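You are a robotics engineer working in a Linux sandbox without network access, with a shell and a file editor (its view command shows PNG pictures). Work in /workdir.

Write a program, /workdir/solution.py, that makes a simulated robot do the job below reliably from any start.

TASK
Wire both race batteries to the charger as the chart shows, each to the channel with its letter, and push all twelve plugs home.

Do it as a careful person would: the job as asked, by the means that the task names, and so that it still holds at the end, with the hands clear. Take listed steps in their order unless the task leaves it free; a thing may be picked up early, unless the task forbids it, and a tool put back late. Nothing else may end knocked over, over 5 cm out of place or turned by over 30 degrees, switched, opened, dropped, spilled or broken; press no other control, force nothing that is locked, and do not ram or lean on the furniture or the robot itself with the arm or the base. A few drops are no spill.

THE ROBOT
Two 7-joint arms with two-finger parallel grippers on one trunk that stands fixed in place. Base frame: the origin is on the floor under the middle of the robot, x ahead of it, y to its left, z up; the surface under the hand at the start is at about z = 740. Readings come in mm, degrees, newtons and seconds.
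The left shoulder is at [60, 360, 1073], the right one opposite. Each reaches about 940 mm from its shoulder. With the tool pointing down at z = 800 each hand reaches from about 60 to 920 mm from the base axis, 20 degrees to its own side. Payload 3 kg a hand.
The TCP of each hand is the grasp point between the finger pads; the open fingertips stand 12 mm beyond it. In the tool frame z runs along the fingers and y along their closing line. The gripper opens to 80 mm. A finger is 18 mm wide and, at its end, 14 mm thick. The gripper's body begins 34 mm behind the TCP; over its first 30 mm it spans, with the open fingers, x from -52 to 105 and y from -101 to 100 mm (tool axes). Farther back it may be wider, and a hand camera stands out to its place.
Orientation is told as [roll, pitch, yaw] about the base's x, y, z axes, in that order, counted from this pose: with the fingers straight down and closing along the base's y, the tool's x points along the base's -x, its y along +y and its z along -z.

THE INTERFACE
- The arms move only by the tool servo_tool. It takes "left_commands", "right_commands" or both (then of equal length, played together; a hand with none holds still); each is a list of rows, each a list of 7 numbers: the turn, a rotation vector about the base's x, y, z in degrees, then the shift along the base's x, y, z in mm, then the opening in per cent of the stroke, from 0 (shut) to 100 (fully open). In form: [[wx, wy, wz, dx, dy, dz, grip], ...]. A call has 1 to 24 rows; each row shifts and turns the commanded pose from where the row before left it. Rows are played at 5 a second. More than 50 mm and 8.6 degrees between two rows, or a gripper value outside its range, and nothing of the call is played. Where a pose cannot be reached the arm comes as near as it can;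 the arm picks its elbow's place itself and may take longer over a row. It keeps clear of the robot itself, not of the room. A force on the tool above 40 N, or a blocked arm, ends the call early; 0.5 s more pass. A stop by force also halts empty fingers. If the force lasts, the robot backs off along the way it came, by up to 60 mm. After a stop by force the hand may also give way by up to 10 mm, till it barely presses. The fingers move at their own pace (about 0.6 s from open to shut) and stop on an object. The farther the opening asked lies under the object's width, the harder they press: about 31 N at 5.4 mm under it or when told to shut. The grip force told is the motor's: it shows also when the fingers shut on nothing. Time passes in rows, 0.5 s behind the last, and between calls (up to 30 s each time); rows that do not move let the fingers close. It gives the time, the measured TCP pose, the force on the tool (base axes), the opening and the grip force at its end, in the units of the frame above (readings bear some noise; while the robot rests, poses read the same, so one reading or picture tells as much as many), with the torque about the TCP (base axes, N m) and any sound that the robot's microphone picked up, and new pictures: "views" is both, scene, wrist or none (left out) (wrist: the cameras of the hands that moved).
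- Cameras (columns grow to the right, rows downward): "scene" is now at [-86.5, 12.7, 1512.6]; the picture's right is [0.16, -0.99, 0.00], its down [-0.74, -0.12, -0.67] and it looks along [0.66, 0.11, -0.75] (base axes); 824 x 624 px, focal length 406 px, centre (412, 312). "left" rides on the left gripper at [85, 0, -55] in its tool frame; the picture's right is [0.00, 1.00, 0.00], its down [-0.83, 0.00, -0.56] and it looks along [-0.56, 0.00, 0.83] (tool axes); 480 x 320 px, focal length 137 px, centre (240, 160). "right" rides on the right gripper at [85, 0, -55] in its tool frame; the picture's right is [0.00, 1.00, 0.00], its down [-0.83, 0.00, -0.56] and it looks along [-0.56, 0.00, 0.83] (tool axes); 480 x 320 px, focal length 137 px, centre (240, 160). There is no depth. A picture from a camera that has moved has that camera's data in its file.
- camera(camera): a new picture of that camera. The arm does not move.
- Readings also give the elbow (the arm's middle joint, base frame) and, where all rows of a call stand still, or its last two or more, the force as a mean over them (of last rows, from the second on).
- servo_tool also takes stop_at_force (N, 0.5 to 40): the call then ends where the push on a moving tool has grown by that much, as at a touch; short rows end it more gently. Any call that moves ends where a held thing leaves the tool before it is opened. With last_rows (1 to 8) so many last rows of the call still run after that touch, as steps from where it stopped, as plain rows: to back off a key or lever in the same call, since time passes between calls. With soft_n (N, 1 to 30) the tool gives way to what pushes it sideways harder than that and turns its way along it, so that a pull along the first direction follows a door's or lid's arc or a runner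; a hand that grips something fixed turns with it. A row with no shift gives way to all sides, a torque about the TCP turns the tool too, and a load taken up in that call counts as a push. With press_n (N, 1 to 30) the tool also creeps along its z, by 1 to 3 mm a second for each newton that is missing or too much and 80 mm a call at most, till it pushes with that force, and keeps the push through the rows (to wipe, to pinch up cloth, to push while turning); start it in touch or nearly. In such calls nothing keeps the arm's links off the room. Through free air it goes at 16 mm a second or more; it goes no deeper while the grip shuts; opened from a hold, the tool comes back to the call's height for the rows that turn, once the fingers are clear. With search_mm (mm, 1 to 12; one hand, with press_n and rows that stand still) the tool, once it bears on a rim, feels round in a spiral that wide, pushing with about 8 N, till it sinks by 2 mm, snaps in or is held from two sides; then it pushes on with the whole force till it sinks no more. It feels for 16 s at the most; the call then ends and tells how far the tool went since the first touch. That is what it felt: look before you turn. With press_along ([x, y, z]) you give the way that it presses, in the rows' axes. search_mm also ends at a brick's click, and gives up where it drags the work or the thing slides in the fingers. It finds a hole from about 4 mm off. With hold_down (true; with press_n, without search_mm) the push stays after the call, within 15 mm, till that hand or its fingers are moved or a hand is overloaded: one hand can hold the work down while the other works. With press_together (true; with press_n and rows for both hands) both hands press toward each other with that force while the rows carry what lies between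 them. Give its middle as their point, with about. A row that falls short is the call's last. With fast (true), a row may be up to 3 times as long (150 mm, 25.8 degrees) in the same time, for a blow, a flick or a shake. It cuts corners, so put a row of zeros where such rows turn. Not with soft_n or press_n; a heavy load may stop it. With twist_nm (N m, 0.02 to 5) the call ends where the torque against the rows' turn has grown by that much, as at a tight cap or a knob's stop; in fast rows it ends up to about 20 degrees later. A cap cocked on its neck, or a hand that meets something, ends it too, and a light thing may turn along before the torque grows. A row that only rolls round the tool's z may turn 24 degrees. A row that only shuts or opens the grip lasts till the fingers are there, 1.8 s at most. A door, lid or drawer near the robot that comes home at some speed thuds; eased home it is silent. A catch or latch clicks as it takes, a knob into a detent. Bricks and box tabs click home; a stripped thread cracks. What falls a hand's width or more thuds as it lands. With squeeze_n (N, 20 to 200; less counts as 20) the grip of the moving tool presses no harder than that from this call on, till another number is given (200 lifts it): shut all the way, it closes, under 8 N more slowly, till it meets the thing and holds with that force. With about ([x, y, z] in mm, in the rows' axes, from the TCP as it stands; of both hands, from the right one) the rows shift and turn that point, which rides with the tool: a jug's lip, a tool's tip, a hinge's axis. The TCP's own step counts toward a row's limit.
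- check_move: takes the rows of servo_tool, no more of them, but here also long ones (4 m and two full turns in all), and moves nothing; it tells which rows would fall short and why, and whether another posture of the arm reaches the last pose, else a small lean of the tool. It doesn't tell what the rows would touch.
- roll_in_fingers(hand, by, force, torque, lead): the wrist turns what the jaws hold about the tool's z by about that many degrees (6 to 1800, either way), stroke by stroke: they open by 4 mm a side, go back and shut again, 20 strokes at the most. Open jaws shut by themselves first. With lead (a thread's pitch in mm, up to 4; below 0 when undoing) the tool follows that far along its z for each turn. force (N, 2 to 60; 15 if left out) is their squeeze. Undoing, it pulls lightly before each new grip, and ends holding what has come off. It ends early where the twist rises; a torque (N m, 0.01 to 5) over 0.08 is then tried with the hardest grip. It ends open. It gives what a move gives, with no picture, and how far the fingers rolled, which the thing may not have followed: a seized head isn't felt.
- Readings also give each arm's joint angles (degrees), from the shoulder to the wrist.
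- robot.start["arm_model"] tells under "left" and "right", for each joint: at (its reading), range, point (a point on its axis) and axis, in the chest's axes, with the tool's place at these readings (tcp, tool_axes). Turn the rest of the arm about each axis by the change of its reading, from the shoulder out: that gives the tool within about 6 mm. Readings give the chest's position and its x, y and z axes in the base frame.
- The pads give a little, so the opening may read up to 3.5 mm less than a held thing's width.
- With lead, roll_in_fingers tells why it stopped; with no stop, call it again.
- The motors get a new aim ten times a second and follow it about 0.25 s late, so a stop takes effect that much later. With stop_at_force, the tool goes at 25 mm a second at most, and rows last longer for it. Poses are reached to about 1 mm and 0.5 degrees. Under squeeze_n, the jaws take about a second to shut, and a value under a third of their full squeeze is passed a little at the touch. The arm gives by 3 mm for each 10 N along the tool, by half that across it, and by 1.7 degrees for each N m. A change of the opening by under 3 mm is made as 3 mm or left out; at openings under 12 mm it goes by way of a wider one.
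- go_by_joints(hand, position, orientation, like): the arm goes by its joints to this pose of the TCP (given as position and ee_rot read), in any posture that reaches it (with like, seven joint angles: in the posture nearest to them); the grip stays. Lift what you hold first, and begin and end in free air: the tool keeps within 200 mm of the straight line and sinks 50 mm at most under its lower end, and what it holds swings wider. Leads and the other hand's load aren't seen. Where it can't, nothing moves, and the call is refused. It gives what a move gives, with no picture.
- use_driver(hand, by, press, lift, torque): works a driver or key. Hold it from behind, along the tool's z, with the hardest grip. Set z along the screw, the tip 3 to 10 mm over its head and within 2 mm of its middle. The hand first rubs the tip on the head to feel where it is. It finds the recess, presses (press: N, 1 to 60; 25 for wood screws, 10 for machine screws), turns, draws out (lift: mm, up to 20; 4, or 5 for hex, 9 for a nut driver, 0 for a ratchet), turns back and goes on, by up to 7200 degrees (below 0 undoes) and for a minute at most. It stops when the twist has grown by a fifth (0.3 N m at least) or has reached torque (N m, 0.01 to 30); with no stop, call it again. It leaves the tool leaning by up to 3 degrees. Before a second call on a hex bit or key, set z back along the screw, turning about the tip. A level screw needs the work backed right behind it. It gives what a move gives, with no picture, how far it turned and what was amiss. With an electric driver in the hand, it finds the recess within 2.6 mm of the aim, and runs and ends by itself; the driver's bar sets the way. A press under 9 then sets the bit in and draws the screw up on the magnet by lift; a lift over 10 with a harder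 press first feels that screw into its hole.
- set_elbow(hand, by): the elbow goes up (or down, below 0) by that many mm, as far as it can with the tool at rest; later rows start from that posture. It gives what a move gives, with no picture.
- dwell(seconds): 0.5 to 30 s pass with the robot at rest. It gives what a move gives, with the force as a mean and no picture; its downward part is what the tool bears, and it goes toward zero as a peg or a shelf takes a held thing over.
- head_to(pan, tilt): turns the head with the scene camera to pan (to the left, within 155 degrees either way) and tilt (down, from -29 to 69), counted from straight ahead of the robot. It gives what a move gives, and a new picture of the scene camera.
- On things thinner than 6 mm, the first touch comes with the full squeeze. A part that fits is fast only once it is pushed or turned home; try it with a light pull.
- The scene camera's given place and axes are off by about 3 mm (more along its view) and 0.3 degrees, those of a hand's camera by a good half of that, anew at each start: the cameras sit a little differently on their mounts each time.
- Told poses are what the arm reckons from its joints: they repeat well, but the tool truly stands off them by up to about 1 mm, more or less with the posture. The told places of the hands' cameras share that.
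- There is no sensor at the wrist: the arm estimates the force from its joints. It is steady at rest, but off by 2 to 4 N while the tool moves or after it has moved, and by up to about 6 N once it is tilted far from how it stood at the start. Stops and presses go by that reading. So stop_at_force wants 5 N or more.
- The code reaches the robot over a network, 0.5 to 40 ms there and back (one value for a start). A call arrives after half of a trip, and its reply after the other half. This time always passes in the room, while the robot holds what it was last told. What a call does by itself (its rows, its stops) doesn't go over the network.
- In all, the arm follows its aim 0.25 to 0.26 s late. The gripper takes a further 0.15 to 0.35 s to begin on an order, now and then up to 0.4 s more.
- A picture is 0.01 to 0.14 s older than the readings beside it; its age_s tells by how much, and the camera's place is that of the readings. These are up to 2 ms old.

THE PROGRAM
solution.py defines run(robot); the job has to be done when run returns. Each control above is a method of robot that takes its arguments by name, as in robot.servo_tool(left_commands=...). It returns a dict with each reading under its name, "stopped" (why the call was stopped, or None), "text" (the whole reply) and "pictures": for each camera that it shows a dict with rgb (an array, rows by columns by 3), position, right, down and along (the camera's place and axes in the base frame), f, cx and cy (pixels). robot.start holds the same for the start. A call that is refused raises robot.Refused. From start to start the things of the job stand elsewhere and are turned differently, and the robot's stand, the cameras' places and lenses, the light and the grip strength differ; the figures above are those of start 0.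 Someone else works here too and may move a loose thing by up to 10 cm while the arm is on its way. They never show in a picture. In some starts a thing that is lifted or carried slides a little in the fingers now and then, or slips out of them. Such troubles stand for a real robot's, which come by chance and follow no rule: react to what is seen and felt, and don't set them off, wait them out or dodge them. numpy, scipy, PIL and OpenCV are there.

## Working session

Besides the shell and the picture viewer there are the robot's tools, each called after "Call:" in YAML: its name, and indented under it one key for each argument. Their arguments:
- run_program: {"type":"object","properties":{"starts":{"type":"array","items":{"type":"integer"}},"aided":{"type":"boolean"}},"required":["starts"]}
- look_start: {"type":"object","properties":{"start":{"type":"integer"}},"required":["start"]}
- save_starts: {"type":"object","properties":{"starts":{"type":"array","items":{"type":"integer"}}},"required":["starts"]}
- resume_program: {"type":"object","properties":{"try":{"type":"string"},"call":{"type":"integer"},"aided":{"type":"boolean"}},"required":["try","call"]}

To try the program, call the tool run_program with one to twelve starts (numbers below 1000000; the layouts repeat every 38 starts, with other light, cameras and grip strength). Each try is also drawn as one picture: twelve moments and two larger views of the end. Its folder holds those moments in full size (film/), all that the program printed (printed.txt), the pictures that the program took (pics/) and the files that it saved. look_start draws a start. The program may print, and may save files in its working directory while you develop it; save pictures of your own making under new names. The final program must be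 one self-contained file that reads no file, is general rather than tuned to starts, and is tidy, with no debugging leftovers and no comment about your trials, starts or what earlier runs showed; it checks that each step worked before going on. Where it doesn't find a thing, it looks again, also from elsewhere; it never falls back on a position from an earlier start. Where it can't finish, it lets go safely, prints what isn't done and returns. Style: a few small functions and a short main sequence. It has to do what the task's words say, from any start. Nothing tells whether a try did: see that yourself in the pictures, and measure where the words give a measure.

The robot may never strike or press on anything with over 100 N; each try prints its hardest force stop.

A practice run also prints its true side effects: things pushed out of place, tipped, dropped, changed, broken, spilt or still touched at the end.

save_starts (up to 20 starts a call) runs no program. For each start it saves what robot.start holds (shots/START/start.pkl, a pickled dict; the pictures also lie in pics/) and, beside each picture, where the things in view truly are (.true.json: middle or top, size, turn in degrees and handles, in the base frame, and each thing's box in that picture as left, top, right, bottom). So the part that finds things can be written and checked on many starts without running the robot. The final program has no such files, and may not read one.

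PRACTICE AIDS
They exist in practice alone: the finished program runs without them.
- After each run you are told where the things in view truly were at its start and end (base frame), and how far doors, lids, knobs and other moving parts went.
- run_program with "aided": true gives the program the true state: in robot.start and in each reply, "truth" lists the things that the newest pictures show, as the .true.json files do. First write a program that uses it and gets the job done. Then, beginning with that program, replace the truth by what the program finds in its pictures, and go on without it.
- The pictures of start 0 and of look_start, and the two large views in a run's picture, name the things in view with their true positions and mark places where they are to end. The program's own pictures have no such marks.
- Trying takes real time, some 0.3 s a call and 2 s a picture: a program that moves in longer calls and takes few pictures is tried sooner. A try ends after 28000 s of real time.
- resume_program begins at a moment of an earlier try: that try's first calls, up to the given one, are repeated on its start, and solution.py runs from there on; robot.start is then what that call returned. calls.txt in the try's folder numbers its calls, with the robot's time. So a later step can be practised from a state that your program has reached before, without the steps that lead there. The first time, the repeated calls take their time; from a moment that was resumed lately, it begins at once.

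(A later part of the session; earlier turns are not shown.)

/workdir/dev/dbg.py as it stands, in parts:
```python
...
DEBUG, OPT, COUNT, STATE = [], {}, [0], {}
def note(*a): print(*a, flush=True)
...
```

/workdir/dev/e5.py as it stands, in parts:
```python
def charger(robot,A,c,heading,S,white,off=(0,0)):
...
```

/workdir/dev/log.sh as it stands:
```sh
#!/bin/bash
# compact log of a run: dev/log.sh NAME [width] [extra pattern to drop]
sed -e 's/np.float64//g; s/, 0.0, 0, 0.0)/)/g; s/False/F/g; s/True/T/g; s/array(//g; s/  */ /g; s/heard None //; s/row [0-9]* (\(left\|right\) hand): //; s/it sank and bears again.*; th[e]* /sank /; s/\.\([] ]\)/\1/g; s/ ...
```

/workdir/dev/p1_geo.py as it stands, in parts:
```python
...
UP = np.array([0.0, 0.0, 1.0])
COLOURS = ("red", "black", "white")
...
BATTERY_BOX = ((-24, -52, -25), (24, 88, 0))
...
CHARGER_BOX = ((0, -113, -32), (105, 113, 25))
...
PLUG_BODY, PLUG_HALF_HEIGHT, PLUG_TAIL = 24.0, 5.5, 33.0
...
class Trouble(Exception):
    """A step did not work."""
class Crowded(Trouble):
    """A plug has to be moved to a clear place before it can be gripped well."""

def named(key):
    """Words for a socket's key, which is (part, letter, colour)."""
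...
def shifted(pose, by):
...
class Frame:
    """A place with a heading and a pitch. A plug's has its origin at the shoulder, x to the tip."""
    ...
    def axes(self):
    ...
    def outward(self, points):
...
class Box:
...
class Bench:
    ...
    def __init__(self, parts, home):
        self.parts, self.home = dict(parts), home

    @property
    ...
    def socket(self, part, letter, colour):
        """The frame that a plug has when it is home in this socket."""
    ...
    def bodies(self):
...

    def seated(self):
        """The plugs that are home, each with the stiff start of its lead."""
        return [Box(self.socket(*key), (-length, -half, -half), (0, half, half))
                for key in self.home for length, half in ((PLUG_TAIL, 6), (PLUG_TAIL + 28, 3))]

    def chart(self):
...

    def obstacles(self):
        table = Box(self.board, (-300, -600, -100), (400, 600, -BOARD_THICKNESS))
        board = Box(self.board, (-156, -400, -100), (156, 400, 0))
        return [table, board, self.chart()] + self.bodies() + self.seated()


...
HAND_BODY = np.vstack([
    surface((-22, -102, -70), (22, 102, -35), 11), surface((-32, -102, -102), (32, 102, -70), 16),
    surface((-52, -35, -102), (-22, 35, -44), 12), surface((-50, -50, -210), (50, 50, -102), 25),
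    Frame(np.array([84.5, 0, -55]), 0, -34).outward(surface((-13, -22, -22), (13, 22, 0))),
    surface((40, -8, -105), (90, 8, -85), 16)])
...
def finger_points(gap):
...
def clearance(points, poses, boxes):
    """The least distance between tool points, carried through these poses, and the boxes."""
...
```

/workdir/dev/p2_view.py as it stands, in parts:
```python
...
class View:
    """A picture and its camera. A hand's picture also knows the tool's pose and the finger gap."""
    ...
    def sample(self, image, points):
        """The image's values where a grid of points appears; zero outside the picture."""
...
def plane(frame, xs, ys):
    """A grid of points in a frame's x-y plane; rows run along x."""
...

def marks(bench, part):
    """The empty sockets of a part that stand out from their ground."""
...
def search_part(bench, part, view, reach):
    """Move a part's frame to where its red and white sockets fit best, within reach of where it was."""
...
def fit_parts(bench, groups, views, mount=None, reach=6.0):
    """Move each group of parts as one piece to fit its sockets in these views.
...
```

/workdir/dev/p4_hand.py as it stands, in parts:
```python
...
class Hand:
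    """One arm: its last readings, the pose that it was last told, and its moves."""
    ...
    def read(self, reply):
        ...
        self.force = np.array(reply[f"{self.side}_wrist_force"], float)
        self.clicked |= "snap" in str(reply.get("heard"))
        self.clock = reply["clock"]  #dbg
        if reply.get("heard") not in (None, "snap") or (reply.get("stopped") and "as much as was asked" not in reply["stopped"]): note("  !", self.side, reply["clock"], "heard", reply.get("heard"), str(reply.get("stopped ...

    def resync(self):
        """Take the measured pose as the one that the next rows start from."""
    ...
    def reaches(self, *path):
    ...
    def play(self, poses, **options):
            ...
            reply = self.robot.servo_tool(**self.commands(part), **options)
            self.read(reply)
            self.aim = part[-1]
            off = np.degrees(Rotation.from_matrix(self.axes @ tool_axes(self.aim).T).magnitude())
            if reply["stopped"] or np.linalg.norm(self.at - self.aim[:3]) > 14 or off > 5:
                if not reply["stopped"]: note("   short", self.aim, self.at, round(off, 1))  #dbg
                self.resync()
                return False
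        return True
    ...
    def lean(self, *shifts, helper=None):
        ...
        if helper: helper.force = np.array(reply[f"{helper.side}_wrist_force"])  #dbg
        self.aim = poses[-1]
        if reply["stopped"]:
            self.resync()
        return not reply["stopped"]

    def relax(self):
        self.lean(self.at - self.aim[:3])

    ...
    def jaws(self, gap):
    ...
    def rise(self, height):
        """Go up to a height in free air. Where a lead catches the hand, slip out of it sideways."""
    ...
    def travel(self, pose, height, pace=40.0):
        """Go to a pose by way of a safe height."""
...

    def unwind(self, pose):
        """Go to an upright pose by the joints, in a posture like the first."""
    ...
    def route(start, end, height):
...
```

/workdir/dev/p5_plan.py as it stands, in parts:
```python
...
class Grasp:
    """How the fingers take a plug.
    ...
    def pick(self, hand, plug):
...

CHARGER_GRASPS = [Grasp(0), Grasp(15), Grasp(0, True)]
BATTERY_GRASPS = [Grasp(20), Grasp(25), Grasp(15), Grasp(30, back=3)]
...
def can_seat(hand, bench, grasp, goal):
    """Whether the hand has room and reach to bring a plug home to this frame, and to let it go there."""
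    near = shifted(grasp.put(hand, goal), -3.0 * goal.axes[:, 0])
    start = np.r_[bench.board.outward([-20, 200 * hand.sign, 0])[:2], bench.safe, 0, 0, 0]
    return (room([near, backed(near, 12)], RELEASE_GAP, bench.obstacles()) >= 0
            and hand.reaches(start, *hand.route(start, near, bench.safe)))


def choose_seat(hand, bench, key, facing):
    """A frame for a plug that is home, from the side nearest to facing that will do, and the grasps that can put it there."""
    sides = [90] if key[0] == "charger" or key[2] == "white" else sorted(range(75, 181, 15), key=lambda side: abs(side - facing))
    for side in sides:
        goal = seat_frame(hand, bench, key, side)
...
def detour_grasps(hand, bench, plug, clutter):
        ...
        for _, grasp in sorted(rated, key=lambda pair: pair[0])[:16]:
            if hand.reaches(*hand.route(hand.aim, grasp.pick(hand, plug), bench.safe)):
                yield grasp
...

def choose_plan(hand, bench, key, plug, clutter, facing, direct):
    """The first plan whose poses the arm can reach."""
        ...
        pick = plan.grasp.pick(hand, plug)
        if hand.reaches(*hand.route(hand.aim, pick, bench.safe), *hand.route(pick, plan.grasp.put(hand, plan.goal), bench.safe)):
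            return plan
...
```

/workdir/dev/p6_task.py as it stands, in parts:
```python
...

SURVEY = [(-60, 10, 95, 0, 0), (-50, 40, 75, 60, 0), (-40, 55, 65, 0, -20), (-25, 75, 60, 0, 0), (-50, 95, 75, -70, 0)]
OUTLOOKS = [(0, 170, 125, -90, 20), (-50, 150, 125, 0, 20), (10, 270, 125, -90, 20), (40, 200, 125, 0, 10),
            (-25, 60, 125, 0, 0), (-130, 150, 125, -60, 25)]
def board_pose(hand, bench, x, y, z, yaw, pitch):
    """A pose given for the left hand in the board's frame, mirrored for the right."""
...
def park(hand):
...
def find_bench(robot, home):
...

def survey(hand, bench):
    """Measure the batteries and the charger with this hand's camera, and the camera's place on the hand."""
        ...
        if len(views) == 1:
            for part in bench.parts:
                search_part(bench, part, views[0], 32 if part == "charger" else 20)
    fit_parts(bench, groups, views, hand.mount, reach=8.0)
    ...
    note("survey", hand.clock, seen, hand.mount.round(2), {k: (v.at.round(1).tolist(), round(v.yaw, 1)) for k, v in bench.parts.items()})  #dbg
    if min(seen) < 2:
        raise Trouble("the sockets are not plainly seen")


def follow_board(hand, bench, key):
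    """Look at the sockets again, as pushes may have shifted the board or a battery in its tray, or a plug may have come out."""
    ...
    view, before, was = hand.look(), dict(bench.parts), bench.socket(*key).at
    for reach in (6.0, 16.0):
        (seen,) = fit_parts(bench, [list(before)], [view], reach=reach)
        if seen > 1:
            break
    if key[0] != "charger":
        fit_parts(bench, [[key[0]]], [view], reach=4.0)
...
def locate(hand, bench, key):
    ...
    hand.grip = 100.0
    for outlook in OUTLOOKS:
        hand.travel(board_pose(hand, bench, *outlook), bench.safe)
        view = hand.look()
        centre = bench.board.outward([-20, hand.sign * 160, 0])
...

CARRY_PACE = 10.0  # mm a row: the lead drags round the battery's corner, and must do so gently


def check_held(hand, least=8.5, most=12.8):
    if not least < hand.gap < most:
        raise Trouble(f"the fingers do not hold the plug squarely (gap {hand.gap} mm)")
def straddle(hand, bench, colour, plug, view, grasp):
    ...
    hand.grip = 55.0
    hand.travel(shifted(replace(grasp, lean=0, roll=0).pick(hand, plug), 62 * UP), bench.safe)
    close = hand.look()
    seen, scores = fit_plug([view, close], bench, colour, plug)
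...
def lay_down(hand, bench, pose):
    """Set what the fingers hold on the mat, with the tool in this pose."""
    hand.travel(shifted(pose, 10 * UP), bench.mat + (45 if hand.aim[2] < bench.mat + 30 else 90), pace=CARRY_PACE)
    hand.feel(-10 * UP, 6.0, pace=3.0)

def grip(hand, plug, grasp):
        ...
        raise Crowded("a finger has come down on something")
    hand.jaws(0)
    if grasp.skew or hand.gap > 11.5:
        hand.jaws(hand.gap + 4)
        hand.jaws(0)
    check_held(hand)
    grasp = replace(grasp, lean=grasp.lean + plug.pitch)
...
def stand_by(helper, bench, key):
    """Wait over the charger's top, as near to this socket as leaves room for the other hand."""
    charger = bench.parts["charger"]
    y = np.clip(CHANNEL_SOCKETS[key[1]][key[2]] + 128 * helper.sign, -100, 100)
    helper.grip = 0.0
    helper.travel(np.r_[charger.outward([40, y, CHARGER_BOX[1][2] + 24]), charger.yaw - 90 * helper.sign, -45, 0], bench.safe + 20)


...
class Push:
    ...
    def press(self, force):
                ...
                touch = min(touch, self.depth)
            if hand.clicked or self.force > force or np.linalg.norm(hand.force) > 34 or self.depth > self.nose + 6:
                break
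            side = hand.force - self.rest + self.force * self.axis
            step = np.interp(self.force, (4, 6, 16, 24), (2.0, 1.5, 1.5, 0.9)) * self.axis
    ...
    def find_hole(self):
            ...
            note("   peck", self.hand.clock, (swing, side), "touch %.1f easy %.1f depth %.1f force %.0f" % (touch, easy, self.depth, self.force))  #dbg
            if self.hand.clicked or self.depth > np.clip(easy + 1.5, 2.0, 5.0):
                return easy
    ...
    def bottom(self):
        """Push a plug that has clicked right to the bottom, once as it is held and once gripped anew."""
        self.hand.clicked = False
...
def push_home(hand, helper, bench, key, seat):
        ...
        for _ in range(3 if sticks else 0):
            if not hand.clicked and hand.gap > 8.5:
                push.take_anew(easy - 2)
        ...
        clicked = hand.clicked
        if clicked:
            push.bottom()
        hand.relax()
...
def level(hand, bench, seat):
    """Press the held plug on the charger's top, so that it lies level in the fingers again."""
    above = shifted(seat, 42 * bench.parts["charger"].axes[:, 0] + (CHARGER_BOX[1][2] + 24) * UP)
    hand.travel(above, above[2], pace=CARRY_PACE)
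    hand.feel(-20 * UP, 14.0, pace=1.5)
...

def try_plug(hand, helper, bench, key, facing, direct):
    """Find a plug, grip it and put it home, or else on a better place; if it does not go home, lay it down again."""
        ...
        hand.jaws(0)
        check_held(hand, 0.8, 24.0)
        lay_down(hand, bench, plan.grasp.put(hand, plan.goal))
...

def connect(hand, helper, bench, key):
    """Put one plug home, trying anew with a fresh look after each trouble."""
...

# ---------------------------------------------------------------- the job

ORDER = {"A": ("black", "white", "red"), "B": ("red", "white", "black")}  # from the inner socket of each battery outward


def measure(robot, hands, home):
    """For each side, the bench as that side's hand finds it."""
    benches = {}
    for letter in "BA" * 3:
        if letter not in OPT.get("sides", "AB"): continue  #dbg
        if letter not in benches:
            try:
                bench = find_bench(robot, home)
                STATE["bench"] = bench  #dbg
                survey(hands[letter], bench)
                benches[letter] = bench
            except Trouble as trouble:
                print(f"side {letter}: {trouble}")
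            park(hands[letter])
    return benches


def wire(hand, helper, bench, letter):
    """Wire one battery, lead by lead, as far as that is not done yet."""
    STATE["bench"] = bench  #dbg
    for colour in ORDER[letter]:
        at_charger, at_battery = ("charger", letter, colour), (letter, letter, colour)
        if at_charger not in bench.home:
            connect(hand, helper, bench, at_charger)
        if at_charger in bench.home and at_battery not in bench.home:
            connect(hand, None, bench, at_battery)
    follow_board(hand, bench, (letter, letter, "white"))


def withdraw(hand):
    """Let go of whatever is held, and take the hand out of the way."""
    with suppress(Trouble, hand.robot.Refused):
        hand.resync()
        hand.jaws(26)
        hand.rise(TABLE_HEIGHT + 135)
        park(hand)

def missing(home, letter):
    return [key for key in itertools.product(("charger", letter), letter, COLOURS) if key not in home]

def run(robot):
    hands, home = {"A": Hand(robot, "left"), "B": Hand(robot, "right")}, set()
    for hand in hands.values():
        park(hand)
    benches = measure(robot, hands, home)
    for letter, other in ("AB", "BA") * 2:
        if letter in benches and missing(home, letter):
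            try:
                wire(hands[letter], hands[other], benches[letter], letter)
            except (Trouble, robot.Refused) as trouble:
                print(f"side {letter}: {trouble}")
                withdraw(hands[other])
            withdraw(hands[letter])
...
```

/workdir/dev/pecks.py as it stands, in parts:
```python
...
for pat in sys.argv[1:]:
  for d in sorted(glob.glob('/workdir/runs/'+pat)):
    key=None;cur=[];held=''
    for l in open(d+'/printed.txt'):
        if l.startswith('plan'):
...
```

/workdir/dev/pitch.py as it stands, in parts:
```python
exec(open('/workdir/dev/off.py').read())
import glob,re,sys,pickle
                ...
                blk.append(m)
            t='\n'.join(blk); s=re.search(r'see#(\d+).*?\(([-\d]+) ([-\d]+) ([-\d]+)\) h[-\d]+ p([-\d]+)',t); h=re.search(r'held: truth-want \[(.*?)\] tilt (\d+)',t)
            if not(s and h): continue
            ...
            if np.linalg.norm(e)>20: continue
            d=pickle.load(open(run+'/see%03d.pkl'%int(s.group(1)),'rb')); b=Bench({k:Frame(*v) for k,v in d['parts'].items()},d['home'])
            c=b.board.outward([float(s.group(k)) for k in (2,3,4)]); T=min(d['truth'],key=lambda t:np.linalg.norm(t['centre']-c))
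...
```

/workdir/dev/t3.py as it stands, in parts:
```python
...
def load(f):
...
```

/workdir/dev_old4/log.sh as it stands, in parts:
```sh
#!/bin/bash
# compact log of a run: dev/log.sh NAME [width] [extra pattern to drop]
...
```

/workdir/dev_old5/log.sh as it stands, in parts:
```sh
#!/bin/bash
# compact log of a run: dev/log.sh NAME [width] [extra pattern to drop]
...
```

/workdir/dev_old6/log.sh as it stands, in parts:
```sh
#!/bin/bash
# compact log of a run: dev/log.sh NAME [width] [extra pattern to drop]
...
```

```bash
cd /workdir; cat dev/off.py; cat > dev/t11.py <<'E'
exec(open('/workdir/dev/off.py').read())
import glob,pickle,sys,re
def top(view,frame,margin,step=0.5):
    (x0,y0,_),(x1,y1,_)=BATTERY_BOX
    im=view.sample(view.rgb,plane(frame,np.arange(x0-margin,x1+margin,step),np.arange(y0-margin,y1+margin,step)))
    g=np.log(im[...,0]+20)
    return np.clip(cv2.GaussianBlur(g,(0,0),1.5)-cv2.GaussianBlur(g,(0,0),10),-.4,.4)
for run in sorted(glob.glob('/workdir/runs/'+sys.argv[1])):
    L=open(run+'/printed.txt').read().split('\n'); ref={}; out=[]
    for i,l in enumerate(L):
        if not l.startswith('follow'): continue
        n=int(re.search(r'see#(\d+)',' '.join(L[i+1:i+4])).group(1)); seen=int(l.split()[2])
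        d=pickle.load(open(run+'/see%03d.pkl'%n,'rb')); v=View.__new__(View); v.__dict__.update(d['view']); v.rgb=v.rgb.astype('f4')
        k='A' if d['sign']==1 else 'B'; f=Frame(*d['parts'][k])
        if k not in ref: ref[k]=top(v,f,0); out.append('|'); continue
        m=cv2.matchTemplate(top(v,f,30),ref[k],cv2.TM_CCOEFF_NORMED); r,c=np.unravel_index(m.argmax(),m.shape)
        m2=m.copy(); m2[max(r-10,0):r+11,max(c-10,0):c+11]=0
        out.append('%d:%.2f/%.2f(%g,%g)'%(seen,m.max(),m2.max(),r/2-30,c/2-30))
    print(run[-2:],' '.join(out[:26]).replace('0.','.'))
E
python3 dev/t11.py '039_*'
```

```text
import sys,json,glob,pickle,time,types,os
import numpy as np
from PIL import Image
np.set_printoptions(suppress=True,precision=1,linewidth=200)
DEBUG=[]; OPT={}
for f in sorted(glob.glob('/workdir/dev/p[1-3]*.py')): exec(compile(open(f).read(),f,'exec'))
CAMAX=np.stack([[0,1,0],[-.8278,0,-.561],[-.561,0,.8278]],1)
def vload(path,gap=80,mount=None):
    c=json.load(open(path.replace('.png','.json'))); c['rgb']=np.array(Image.open(path).convert('RGB'))
    if 'scene' in path: return View(c)
    ax=np.stack([c['right'],c['down'],c['along']],1)@CAMAX.T
    return View(c,types.SimpleNamespace(at=np.array(c['position'])-ax@[85,0,-55],axes=ax,gap=gap,mount=np.zeros(6) if mount is None else mount))
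def dump():
    for d in DEBUG: print('  ',*d)
    DEBUG.clear()
def draw(view,plugs,s=2):
    im=cv2.resize(view.rgb.astype('u1'),None,fx=s,fy=s,interpolation=cv2.INTER_CUBIC)
    for colour,p in plugs:
        for pts in plug_shapes(colour):
            h=cv2.convexHull((((view.pixel(p.outward(pts))+.5)*s-.5)*16).astype(np.int32)); cv2.polylines(im,[h],True,(0,255,255),1,cv2.LINE_AA,4)
    return im
18 | 9:.87/.36(0,.5) 8:.72/.28(0,.5) 5:.66/.24(1,0) 5:.66/.24(1,0) 5:.66/.25(1,0) 5:.66/.25(1,0) 5:.66/.25(.5,.5) 5:.65/.25(0,0) 5:.66/.24(.5,.5) 7:.69/.25(.5,.5) | 5:.70/.17(0,0) 3:.72/.23(1,-.5) 2:.57/.16(.5,0) 2:.60/.18(.5,0) 2:.67/.21(.5,0) 2:.68/.21(.5,0) 2:.67/.22(.5,0) 2:.67/.21(.5,0) 3:.63/.25(.5,0) 3:.64/.24(.5,0) 3:.63/.24(.5,0) 3:.65/.23(.5,0) 3:.64/.24(.5,0) 3:.66/.23(0,0)
19 | 9:.83/.31(.5,.5) 8:.67/.25(0,.5) 4:.54/.22(0,.5) 4:.55/.22(0,.5) 4:.55/.22(0,.5) 4:.54/.20(0,.5) 4:.53/.22(.5,0) 4:.55/.21(.5,.5) 4:.55/.20(.5,.5) 7:.60/.25(0,.5) | 5:.71/.22(.5,.5) 3:.58/.23(.5,0) 3:.59/.22(.5,-.5) 2:.55/.16(.5,-.5) 2:.46/.21(1,-.5) 1:.42/.21(.5,-.5) 0:.39/.17(.5,0) 2:.56/.22(0,0) 0:.42/.19(10,1) 0:.44/.23(10,1) 0:.43/.20(10,.5) 1:.50/.21(0,0) 1:.50/.21(0,0) 1:.50/.21(0,0)
20 | 9:.87/.26(1,0) 8:.71/.23(0,0) 5:.60/.20(0,.5) 4:.57/.22(0,0) 5:.53/.20(0,1) | 4:.68/.19(.5,0) 3:.66/.19(.5,-.5) 2:.59/.16(0,0) 1:.47/.17(.5,-1) 1:.47/.14(.5,-.5) 0:.44/.19(1,-.5)
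22 | 9:.89/.28(0,0) 8:.73/.25(0,0) 5:.65/.23(0,0) 4:.60/.25(0,0) 5:.54/.20(.5,1) | 4:.66/.21(0,0) 3:.69/.19(1,-.5) 2:.59/.15(.5,0) 1:.47/.21(.5,-1) 1:.41/.17(.5,-.5) 0:.45/.18(.5,-.5)
23 | 9:.88/.30(.5,.5) 8:.71/.27(0,0) 5:.65/.24(-.5,0) 2:.59/.27(0,0) 5:.53/.24(-.5,1) | 4:.66/.24(.5,0) 3:.69/.21(1,0) 2:.57/.16(.5,0) 1:.49/.17(1,0) 1:.48/.19(.5,-.5) 0:.42/.25(1,-.5)
24 | 9:.88/.31(0,0) 8:.72/.28(0,.5) 5:.66/.26(.5,1) 4:.63/.26(.5,0) 4:.54/.23(.5,1) | 3:.70/.25(0,0) 5:.94/.22(0,0) 4:.64/.17(.5,-1) 2:.60/.17(.5,0) 2:.49/.21(.5,-.5) 2:.34/.19(.5,0) 1:.46/.24(1,-.5) 1:.43/.19(.5,0) 0:.48/.21(2.5,1)
28 | 9:.87/.29(.5,.5) 8:.71/.26(0,0) 5:.63/.21(.5,0) 4:.59/.22(0,0) 5:.51/.22(.5,0) | 4:.65/.18(0,0) 3:.71/.19(.5,-.5) 2:.61/.18(.5,0) 1:.50/.19(.5,-.5) 1:.43/.20(0,-.5) 0:.41/.24(1,1)
29 | 9:.86/.27(-.5,.5) 3:.87/.27(0,0) 6:.70/.24(.5,0) 5:.65/.25(0,0) 6:.59/.24(1,.5) | 5:.65/.17(0,.5) 4:.65/.18(.5,-.5) 3:.56/.16(.5,0) 2:.45/.20(.5,-.5) 2:.39/.17(.5,0) 1:.39/.21(1,-.5) 1:.58/.27(-1.5,-2) 1:.57/.23(-1,-2) 1:.56/.23(-1,-1.5) 1:.56/.23(-1,-1.5) 1:.57/.23(-1,-2) 1:.56/.23(-1,-2) 1:.56/.24(-1,-2) 1:.55/.25(-1,-2)
33 | 9:.88/.32(1,.5) 8:.69/.25(0,0) 6:.63/.23(.5,0) 5:.59/.25(0,.5) 6:.52/.21(1,.5) | 5:.64/.17(0,0) 4:.63/.18(.5,0) 3:.55/.16(.5,0) 2:.46/.19(.5,-.5) 2:.41/.24(.5,0) 1:.38/.20(.5,-.5) 1:.50/.16(-1,-1) 1:.49/.19(-.5,-1) 1:.49/.19(-.5,-1) 1:.49/.18(-1,-1) 1:.49/.19(-1,-1) 1:.49/.19(-.5,-1.5) 1:.49/.19(-.5,-1) 1:.51/.23(-.5,-1)
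34 | 9:.89/.30(0,0) 8:.71/.25(0,0) 5:.68/.23(1,0) 5:.67/.23(1,0) 5:.67/.23(1,0) 5:.67/.22(1,0) 5:.67/.22(1,0) 5:.68/.23(1,0) 5:.67/.23(1,0) 7:.64/.26(1,0) | 5:.69/.21(0,0) 3:.69/.19(.5,-.5) 1:.61/.17(0,0) 2:.49/.18(0,-.5) 1:.50/.17(0,0) 0:.42/.24(0,-.5) 2:.66/.22(0,0) 0:.53/.19(1,0) 0:.50/.21(.5,1)
35 | 9:.87/.31(1,1) | 7:.73/.21(.5,0) 4:.67/.23(.5,0) 3:.58/.19(.5,.5) 4:.48/.19(0,.5) 1:.47/.23(.5,.5) 2:.43/.21(1,-1) 4:.71/.27(0,0) 4:.70/.28(0,.5) 4:.71/.29(0,.5) 4:.70/.28(0,.5) 4:.70/.28(0,.5) 4:.69/.28(0,.5) 4:.71/.28(0,0) 4:.71/.24(0,.5) 3:.66/.19(0,.5) 2:.57/.22(.5,.5)
37 | 9:.86/.29(0,.5) 8:.72/.32(-.5,.5) 0:.14/.14(-14.5,24) 0:.14/.14(-15,23.5) 0:.15/.14(-15,23.5) 0:.14/.14(-15,24) 0:.15/.14(-15,23.5) 0:.23/.20(-28,-14.5) 0:.24/.20(-28,-14.5) 0:.24/.20(-27.5,-15) 0:.24/.19(-26.5,-15) 0:.24/.19(-27.5,-14.5) 0:.24/.19(-28,-15) 0:.18/.16(-28,-16) | 2:.93/.56(.5,-.5) 2:.93/.57(1,-.5) 2:.93/.59(1,-.5) 2:.93/.58(1,-.5) 2:.93/.58(1,0) 1:.75/.57(.5,-8) 1:.76/.57(.5,-8) 1:.76/.57(1,-8) 1:.76/.56(.5,-7.5) 1:.75/.57(.5,-7.5)
```

```bash
cd /workdir; dev/log.sh 039_start20 200 'peck\|held\|grip\|bottom' | sed -n '/charger., .A., .white/,/charger., .A., .red/p' | sed 's/| r [^|]*//g; s/ r [01]\.[^|]*|//'
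```

```text
plan ('charger', 'A', 'white') (0, F) [31 28 32] 1 F
 see#12 232.0 w 0.87 (-16 218 6) h-88 p2 e(-0 -1 1)
 pushed 267.9 T [0.9 0 -0.1] 11.3
follow 294.5 8 [1.9 -0.4 0 ] -0.2
 see#15 299.0 w 0.83 (5 152 6) h35 e(-1 -2 -3)
plan ('A', 'A', 'white') (15, F, -8, -15, 0) [60 250 6] 39 T
 see#16 307.8 w 0.71 (4 153 9) h30 p16 e(-2 -1 0)
 see#17 330.9 w 0.97 (46 223 6) h46 e(-0 -1 -0)
plan ('A', 'A', 'white') (0, F, 0, 0, 0) [70 250 6] 38 T
 see#18 339.6 w 0.84 (46 223 6) h46 p2 e(-0 -1 0)
 see#19 362.0 w 0.90 (54 224 5) h46 e(-1 -1 -0)
plan ('A', 'A', 'white') (0, F, 0, 0, 0) [80 250 6] 36 T
 see#20 370.3 w 0.84 (54 224 6) h45 p1 e(-1 -1 -0)
 see#21 391.8 w 0.87 (60 225 5) h44 e(-1 -0 -0)
plan ('A', 'A', 'white') (0, F, 0, 0, 0) [90 250 6] 35 T
 see#22 400.6 w 0.84 (61 225 5) h44 p-1 e(-1 -0 -1)
 see#23 422.7 w 0.85 (78 238 5) h47 e(-1 -0 1)
plan ('A', 'A', 'white') (30, F, 0.0, 5, 3) [-86 64 25] 90 F
 see#24 430.8 w 0.82 (78 238 5) h47 p-1 e(-0 -0 -0)
 pushed 460.4 T [0.1 0.4 0.6] 11.3
follow 486.2 5 [-0.3 0.2 0 ] -0.0
 see#27 494.4 r 0.89 (-73 216 5) h-88 e(-0 0 1) 
plan ('charger', 'A', 'red') (0, F) [30 93 32] 0 F
```

```bash
cd /workdir; python3 - <<'E'
import re
def sub(f,a,b,n=1):
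    p='/workdir/dev/'+f; s=open(p).read(); assert s.count(a)>=1,(f,a); assert n!=1 or s.count(a)==1,(f,a,s.count(a)); open(p,'w').write(s.replace(a,b))
# geometry
sub('p1_geo.py','''def named(key):''','''class Lost(Trouble):
    """The board is no longer where it was measured."""


def named(key):''')
sub('p1_geo.py','''        self.parts, self.home = dict(parts), home
''','''        self.parts, self.home, self.lettering = dict(parts), home, None
''')
sub('p1_geo.py','''    def seated(self):
        """The plugs that are home, each with the stiff start of its lead."""
        return [Box(self.socket(*key), (-length, -half, -half), (0, half, half))
                for key in self.home for length, half in ((PLUG_TAIL, 6), (PLUG_TAIL + 28, 3))]
''','''    def seated(self, leads=True):
        """The plugs that are home and, with leads, the start of each one's lead."""
        sizes = [(PLUG_TAIL, 6)] + [(PLUG_TAIL + 28, 3)] * leads
        return [Box(self.socket(*key), (-length, -half, -half), (0, half, half)) for key in self.home for length, half in sizes]
''')
sub('p1_geo.py','''    def obstacles(self):''','''    def obstacles(self, leads=True):''')
sub('p1_geo.py','''self.bodies() + self.seated()
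''','''self.bodies() + self.seated(leads)
''')
# pictures
sub('p2_view.py','''def marks(bench, part):''','''def battery_top(view, battery, margin=0):
    """The lettering on a battery as seen from straight above, at two pixels to the mm."""
    grid = plane(battery, *[np.arange(low - margin, high + margin, 0.5) for low, high in np.transpose(BATTERY_BOX)[:2]])
    shade = np.log(view.sample(view.rgb, grid)[..., 0] + 20)
    return np.clip(cv2.GaussianBlur(shade, (0, 0), 1.5) - cv2.GaussianBlur(shade, (0, 0), 10), -0.4, 0.4)


def follow_lettering(bench, letter, view, reach=30):
    """Shift all parts by as much as this battery's lettering has moved. Returns whether that was found."""
    match = cv2.matchTemplate(battery_top(view, bench.parts[letter], reach), bench.lettering, cv2.TM_CCOEFF_NORMED)
    if match.max() < 0.3:
        return False
    shift = bench.parts[letter].axes[:, :2] @ (np.divide(np.unravel_index(match.argmax(), match.shape), 2) - reach)
    bench.parts = {part: replace(frame, at=frame.at + shift) for part, frame in bench.parts.items()}
    note("   lettering %.2f" % match.max(), shift[:2])  #dbg
    return True


def marks(bench, part):''')
# hand
sub('p4_hand.py','''        self.clicked |= "snap" in str(reply.get("heard"))
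''','''        self.clicked |= "snap" in str(reply.get("heard"))
        self.halted = bool(reply["stopped"]) or f"{self.side} hand out of reach" in reply["text"]
        if f"{self.side} hand out of reach" in reply["text"]: note("   out of reach", self.side, reply["clock"], self.at)  #dbg
''')
sub('p4_hand.py','''            if reply["stopped"] or np.linalg.norm(self.at - self.aim[:3]) > 14 or off > 5:
                if not reply["stopped"]: note(''','''            if self.halted or np.linalg.norm(self.at - self.aim[:3]) > 14 or off > 5:
                if not reply["stopped"]: note(''')
sub('p4_hand.py','''        self.read(reply)
        if helper: helper.force = np.array(reply[f"{helper.side}_wrist_force"])  #dbg
        self.aim = poses[-1]
        if reply["stopped"]:
            self.resync()
        return not reply["stopped"]
''','''        self.aim = poses[-1]
        for hand in filter(None, (self, helper)):
            hand.read(reply)
            if hand.halted:
                hand.resync()
        return not self.halted
''')
sub('p4_hand.py','''    def unwind(self, pose):''','''    def can_travel(self, pose, height, *onward):
        return self.reaches(*self.route(self.aim, pose, height), *onward)

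    def unwind(self, pose):''')
# plans
sub('p5_plan.py','CHARGER_GRASPS = [Grasp(0), Grasp(15), Grasp(0, True)]','CHARGER_GRASPS = [Grasp(0), Grasp(7), Grasp(12), Grasp(20)]')
sub('p5_plan.py','''    """Whether the hand has room and reach to bring a plug home to this frame, and to let it go there."""''','''    """Whether the hand has room to bring a plug home to this frame and to let it go there, and reach to push on.

    At the charger, it may bend the leads of the battery's plugs aside.
    """''')
sub('p5_plan.py','''RELEASE_GAP, bench.obstacles()) >= 0
            and hand.reaches(start, *hand.route(start, near, bench.safe)))''','''RELEASE_GAP, bench.obstacles(leads=goal.pitch > 45)) >= 0
            and hand.reaches(start, *hand.route(start, near, bench.safe), shifted(near, 20 * goal.axes[:, 0])))''')
sub('p5_plan.py','''def choose_seat(hand, bench, key, facing):
    """A frame for a plug that is home, from the side nearest to facing that will do, and the grasps that can put it there."""
    sides = [90] if key[0] == "charger" or key[2] == "white" else sorted(range(75, 181, 15), key=lambda side: abs(side - facing))
    for side in sides:''','''def choose_seat(hand, bench, key):
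    """A frame for a plug that is home, and the grasps that can put it there. A round pin may go in from several sides."""
    for side in [90] if key[0] == "charger" or key[2] == "white" else [90, 75, *range(105, 181, 15)]:''')
sub('p5_plan.py','''            if hand.reaches(*hand.route(hand.aim, grasp.pick(hand, plug), bench.safe)):''','''            if hand.can_travel(grasp.pick(hand, plug), bench.safe):''')
sub('p5_plan.py','clutter, facing, direct):','clutter, direct):')
sub('p5_plan.py','choose_seat(hand, bench, key, facing)\n    straight','choose_seat(hand, bench, key)\n    straight')
sub('p5_plan.py','''hand.reaches(*hand.route(hand.aim, pick, bench.safe), *hand.route(pick''','''hand.can_travel(pick, bench.safe, *hand.route(pick''')
# task
T='p6_task.py'
sub(T,'''(-25, 75, 60, 0, 0), (-50, 95, 75, -70, 0)]''','''(-25, 75, 60, 0, 0), (-50, 95, 75, -70, 0),
          (-25, 75, 125, 0, 0)]''')
sub(T,'''def survey(hand, bench):''','''def survey(hand, bench, letter):''')
sub(T,'''            for part in bench.parts:
                search_part(bench, part, views[0], 32 if part == "charger" else 20)''','''            for part in [part for part in bench.parts if marks(bench, part)]:
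                search_part(bench, part, views[0], 32 if part == "charger" else 20)''')
sub(T,'''    if min(seen) < 2:
        raise Trouble("the sockets are not plainly seen")
''','''    if any(count < 2 and marks(bench, part) for count, part in zip(seen, bench.parts)):
        raise Trouble("the sockets are not plainly seen")
    bench.lettering = battery_top(views[-1], bench.parts[letter])
''')
sub(T,'''    for reach in (6.0, 16.0):
        (seen,) = fit_parts(bench, [list(before)], [view], reach=reach)
        if seen > 1:
            break
    if key[0] != "charger":''','''    found = follow_lettering(bench, key[1], view)
    (seen,) = fit_parts(bench, [list(before)], [view], reach=6.0 if found else 16.0)
    if not (found or seen):
        raise Lost("the board is not where it was")
    if key[0] != "charger":''')
sub(T,'''    for outlook in OUTLOOKS:
        hand.travel(board_pose(hand, bench, *outlook), bench.safe)
''','''    for outlook in [board_pose(hand, bench, *outlook) for outlook in OUTLOOKS]:
        if not hand.can_travel(outlook, bench.safe):
            continue
        hand.travel(outlook, bench.safe)
''')
sub(T,'''    hand.travel(shifted(replace(grasp, lean=0, roll=0).pick(hand, plug), 62 * UP), bench.safe)
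''','''    upright, leaning = (shifted(way.pick(hand, plug), 62 * UP) for way in (replace(grasp, lean=0, roll=0), grasp))
    hand.travel(upright if hand.can_travel(upright, bench.safe) else leaning, bench.safe)
''')
sub(T,'''    """Set what the fingers hold on the mat, with the tool in this pose."""
    hand.travel(shifted(pose, 10 * UP), bench.mat + (45 if hand.aim[2] < bench.mat + 30 else 90), pace=CARRY_PACE)
''','''    """Set what the fingers hold on the mat, with the tool in this pose. It goes there as low as the way is clear."""
    over, points = shifted(pose, 10 * UP), np.vstack([finger_points(hand.gap), HAND_BODY])
    for height in (bench.mat + 45, bench.mat + 90, bench.safe):
        way = np.linspace(*hand.route(hand.aim, over, height)[:2], 20)
        if height > hand.aim[2] + 15 and clearance(points, way, bench.obstacles()) > 10:
            break
    note("   lay down at", round(height - bench.mat))  #dbg
    hand.travel(over, height, pace=CARRY_PACE)
''')
sub(T,'''        hand.jaws(0)
    check_held(hand)
    grasp = replace''','''        hand.jaws(0)
    if hand.gap >= SQUARE_GAP[1]:
        raise Crowded("the plug does not lie flat between the fingers")
    check_held(hand)
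    grasp = replace''')
sub(T,'''def check_held(hand, least=8.5, most=12.8):
    if not least < hand.gap < most:''','''def check_held(hand, gaps=SQUARE_GAP):
    if not gaps[0] < hand.gap < gaps[1]:''')
sub(T,'''and must do so gently
''','''and must do so gently
SQUARE_GAP = (8.5, 12.8)  # the fingers' gap when they lie flat on a plug's body
''')
sub(T,'check_held(hand, 0.8, 24.0)','check_held(hand, (0.8, 24.0))')
sub(T,'''    """Wait over the charger's top, as near to this socket as leaves room for the other hand."""
''','''    """Wait over the charger's top, as near to this socket as leaves room for the other hand and as the arm reaches."""
''')
sub(T,'''    helper.travel(np.r_[charger.outward([40, y, CHARGER_BOX[1][2] + 24]), charger.yaw - 90 * helper.sign, -45, 0], bench.safe + 20)
''','''    for x, roll in ((40, 0), (22, 0), (22, 12), (22, 24)):
        pose = np.r_[charger.outward([x, y, CHARGER_BOX[1][2] + 24]), charger.yaw - 90 * helper.sign, -45, roll * helper.sign]
        if helper.can_travel(pose, bench.safe + 20, shifted(pose, [8, 0, -30])):
            break
    if x < 40: note("   stand by", x, roll)  #dbg
    helper.travel(pose, bench.safe + 20)
''')
sub(T,'''            if hand.clicked or self.force > force or np.linalg.norm(hand.force) > 34 or self.depth > self.nose + 6:
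                break
''','''            if hand.clicked or self.force > force or np.linalg.norm(hand.force) > 34:
                break
            if hand.gap < SQUARE_GAP[0] or self.depth > self.nose + 6:
                break
''')
sub(T,'''np.clip(easy + 1.5, 2.0, 5.0):''','''np.clip(easy + 1.5, 2.0, 5.0 if self.nose > 10 else 6.5):''')
sub(T,'''not hand.clicked and hand.gap > 8.5:''','''not hand.clicked and hand.gap > SQUARE_GAP[0]:''')
sub(T,'''        if clicked:
            push.bottom()''','''        if clicked and helper is None:
            push.bottom()''')
sub(T,'''"""Push a plug that has clicked right to the bottom''','''"""Push a battery's plug that has clicked right to the bottom''')
sub(T,'''    above = shifted(seat, 42 * bench.parts["charger"].axes[:, 0] + (CHARGER_BOX[1][2] + 24) * UP)
''','''    above = shifted(seat, 29 * bench.parts["charger"].axes[:, 0] + (CHARGER_BOX[1][2] + 24) * UP)
    check_held(hand)
    if not hand.can_travel(above, above[2], shifted(above, -24 * UP)):
        raise Trouble("the plug did not click home")
''')
sub(T,'def try_plug(hand, helper, bench, key, facing, direct):','def try_plug(hand, helper, bench, key, direct):')
sub(T,'clutter, facing, direct)','clutter, direct)')
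s=open('/workdir/dev/'+T).read(); a=s.index('def connect('); b=s.index('def withdraw(')
s=s[:a]+'''# ---------------------------------------------------------------- the job

ORDER = {"A": ("black", "white", "red"), "B": ("red", "white", "black")}  # from the inner socket of each battery outward
TRIES = 12  # for the two plugs of a lead together, detours included


def missing(home, letter, colours=COLOURS):
    """The plugs of a side that are not home, the charger's first."""
    return [key for key in itertools.product(("charger", letter), letter, colours) if key not in home]


def measure(robot, hand, letter, home):
    """The bench as this side's hand finds it, or None."""
    for _ in range(2):
        try:
            bench = find_bench(robot, home)
            STATE["bench"] = bench  #dbg
            survey(hand, bench, letter)
            return bench
        except (Trouble, robot.Refused) as trouble:
            print(f"side {letter}: {trouble}")
        finally:
            withdraw(hand)
    return None


def connect(hand, other, bench, letter, colour):
    """Put both plugs of a lead home, with a fresh look before each try."""
    STATE["bench"] = bench  #dbg
    direct = True
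    for _ in range(TRIES):
        keys = missing(bench.home, letter, [colour])
        if not keys:
            return
        helper = other if keys[0][0] == "charger" else None
        if helper is None:
            park(other)
        follow_board(hand, bench, keys[0])
        if keys != missing(bench.home, letter, [colour]):
            continue
        try:
            if helper:
                stand_by(helper, bench, keys[0])
            try_plug(hand, helper, bench, keys[0], direct)
            direct = True
        except Trouble as trouble:
            print(f"{named(keys[0])}: {trouble}")
            direct = not isinstance(trouble, Crowded)
        hand.jaws(26)
        hand.rise(bench.safe)


def wire(robot, hand, other, bench, letter):
    """Wire one battery, lead by lead, as far as that is not done yet. Returns the bench, or None if it is lost."""
    try:
        for colour in ORDER[letter]:
            connect(hand, other, bench, letter, colour)
        follow_board(hand, bench, (letter, letter, "white"))
    except (Trouble, robot.Refused) as trouble:
        print(f"side {letter}: {trouble}")
        if isinstance(trouble, Lost):
            bench = None
    withdraw(other)
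    withdraw(hand)
    return bench


'''+s[b:s.index('def missing(home, letter):')]+'''def run(robot):
    hands, home = {"A": Hand(robot, "left"), "B": Hand(robot, "right")}, set()
    for hand in hands.values():
        withdraw(hand)
    benches = {letter: measure(robot, hands[letter], letter, home) for letter in "BA"}
    for letter, other in ("AB", "BA") * 3:
        if missing(home, letter):
            bench = benches[letter] or measure(robot, hands[letter], letter, home)
            benches[letter] = bench and wire(robot, hands[letter], hands[other], bench, letter)
    left = [named(key) for letter in "AB" for key in missing(home, letter)]
    print("not home: " + "; ".join(left) if left else "all twelve plugs are home")
'''
open('/workdir/dev/'+T,'w').write(s)
E
sed -n '/^def withdraw/,/^def run/p' dev/p6_task.py; python3 dev/build.py; python3 -m pyflakes solution.py 2>/dev/null | head; cat dev/sum.py
```

```text
def withdraw(hand):
    """Let go of whatever is held, and take the hand out of the way."""
    with suppress(Trouble, hand.robot.Refused):
        hand.resync()
        hand.jaws(26)
        hand.rise(TABLE_HEIGHT + 135)
        park(hand)


def run(robot):
1381 lines
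"""one line per try: plans, troubles, stops"""
import sys,re,glob
for run in sorted(sum((glob.glob('runs/'+g) for g in sys.argv[1:]),[])):
    out=[]
    for l in open(f'{run}/printed.txt'):
        m=re.search(r"plan \('(\w+)', '(.)', '(\w+)'\).* (True|False)$",l.strip())
        if m: out.append(' '+m.group(1)[0]+m.group(3)[0]+('~' if m.group(4)=='True' else ''))
        elif re.search(r'pushed \S+ True',l): out.append('+')
        elif re.search(r'pushed \S+ False',l): out.append('-')
        elif l.lstrip().startswith('peck'): out.append('.')
        elif l.lstrip().startswith('waggle'): out.append('w')
        elif 'regrip' in l: out.append('R')
        elif 'caught' in l and l.startswith(' '): out.append('C')
        elif 'heard' in l and 'heard None' not in l and 'snap' not in l: out.append('[%s]'%l.split('heard')[1][:12])
        elif re.match(r'\w+ plug of|side ',l): out.append('{%s}'%' '.join(l.split(':')[-1].split()[-3:]))
        elif 'held thing left' in l: out.append('SLIP')
        elif 'passed its limit' in l: out.append('F40')
        elif 'levelled' in l: out.append('L')
        elif l.startswith('all tw') or 'Error' in l or l.startswith('not '): out.append(' '+l.strip())
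    s=''.join(out).replace('+R','+'); s=re.sub(r'((?: \w+~?)?\{[^}]*\})\1+',lambda m:m.group(1)+'x%d'%(len(m.group(0))//len(m.group(1))),s)
    print(run[5:]+':'+s)
```

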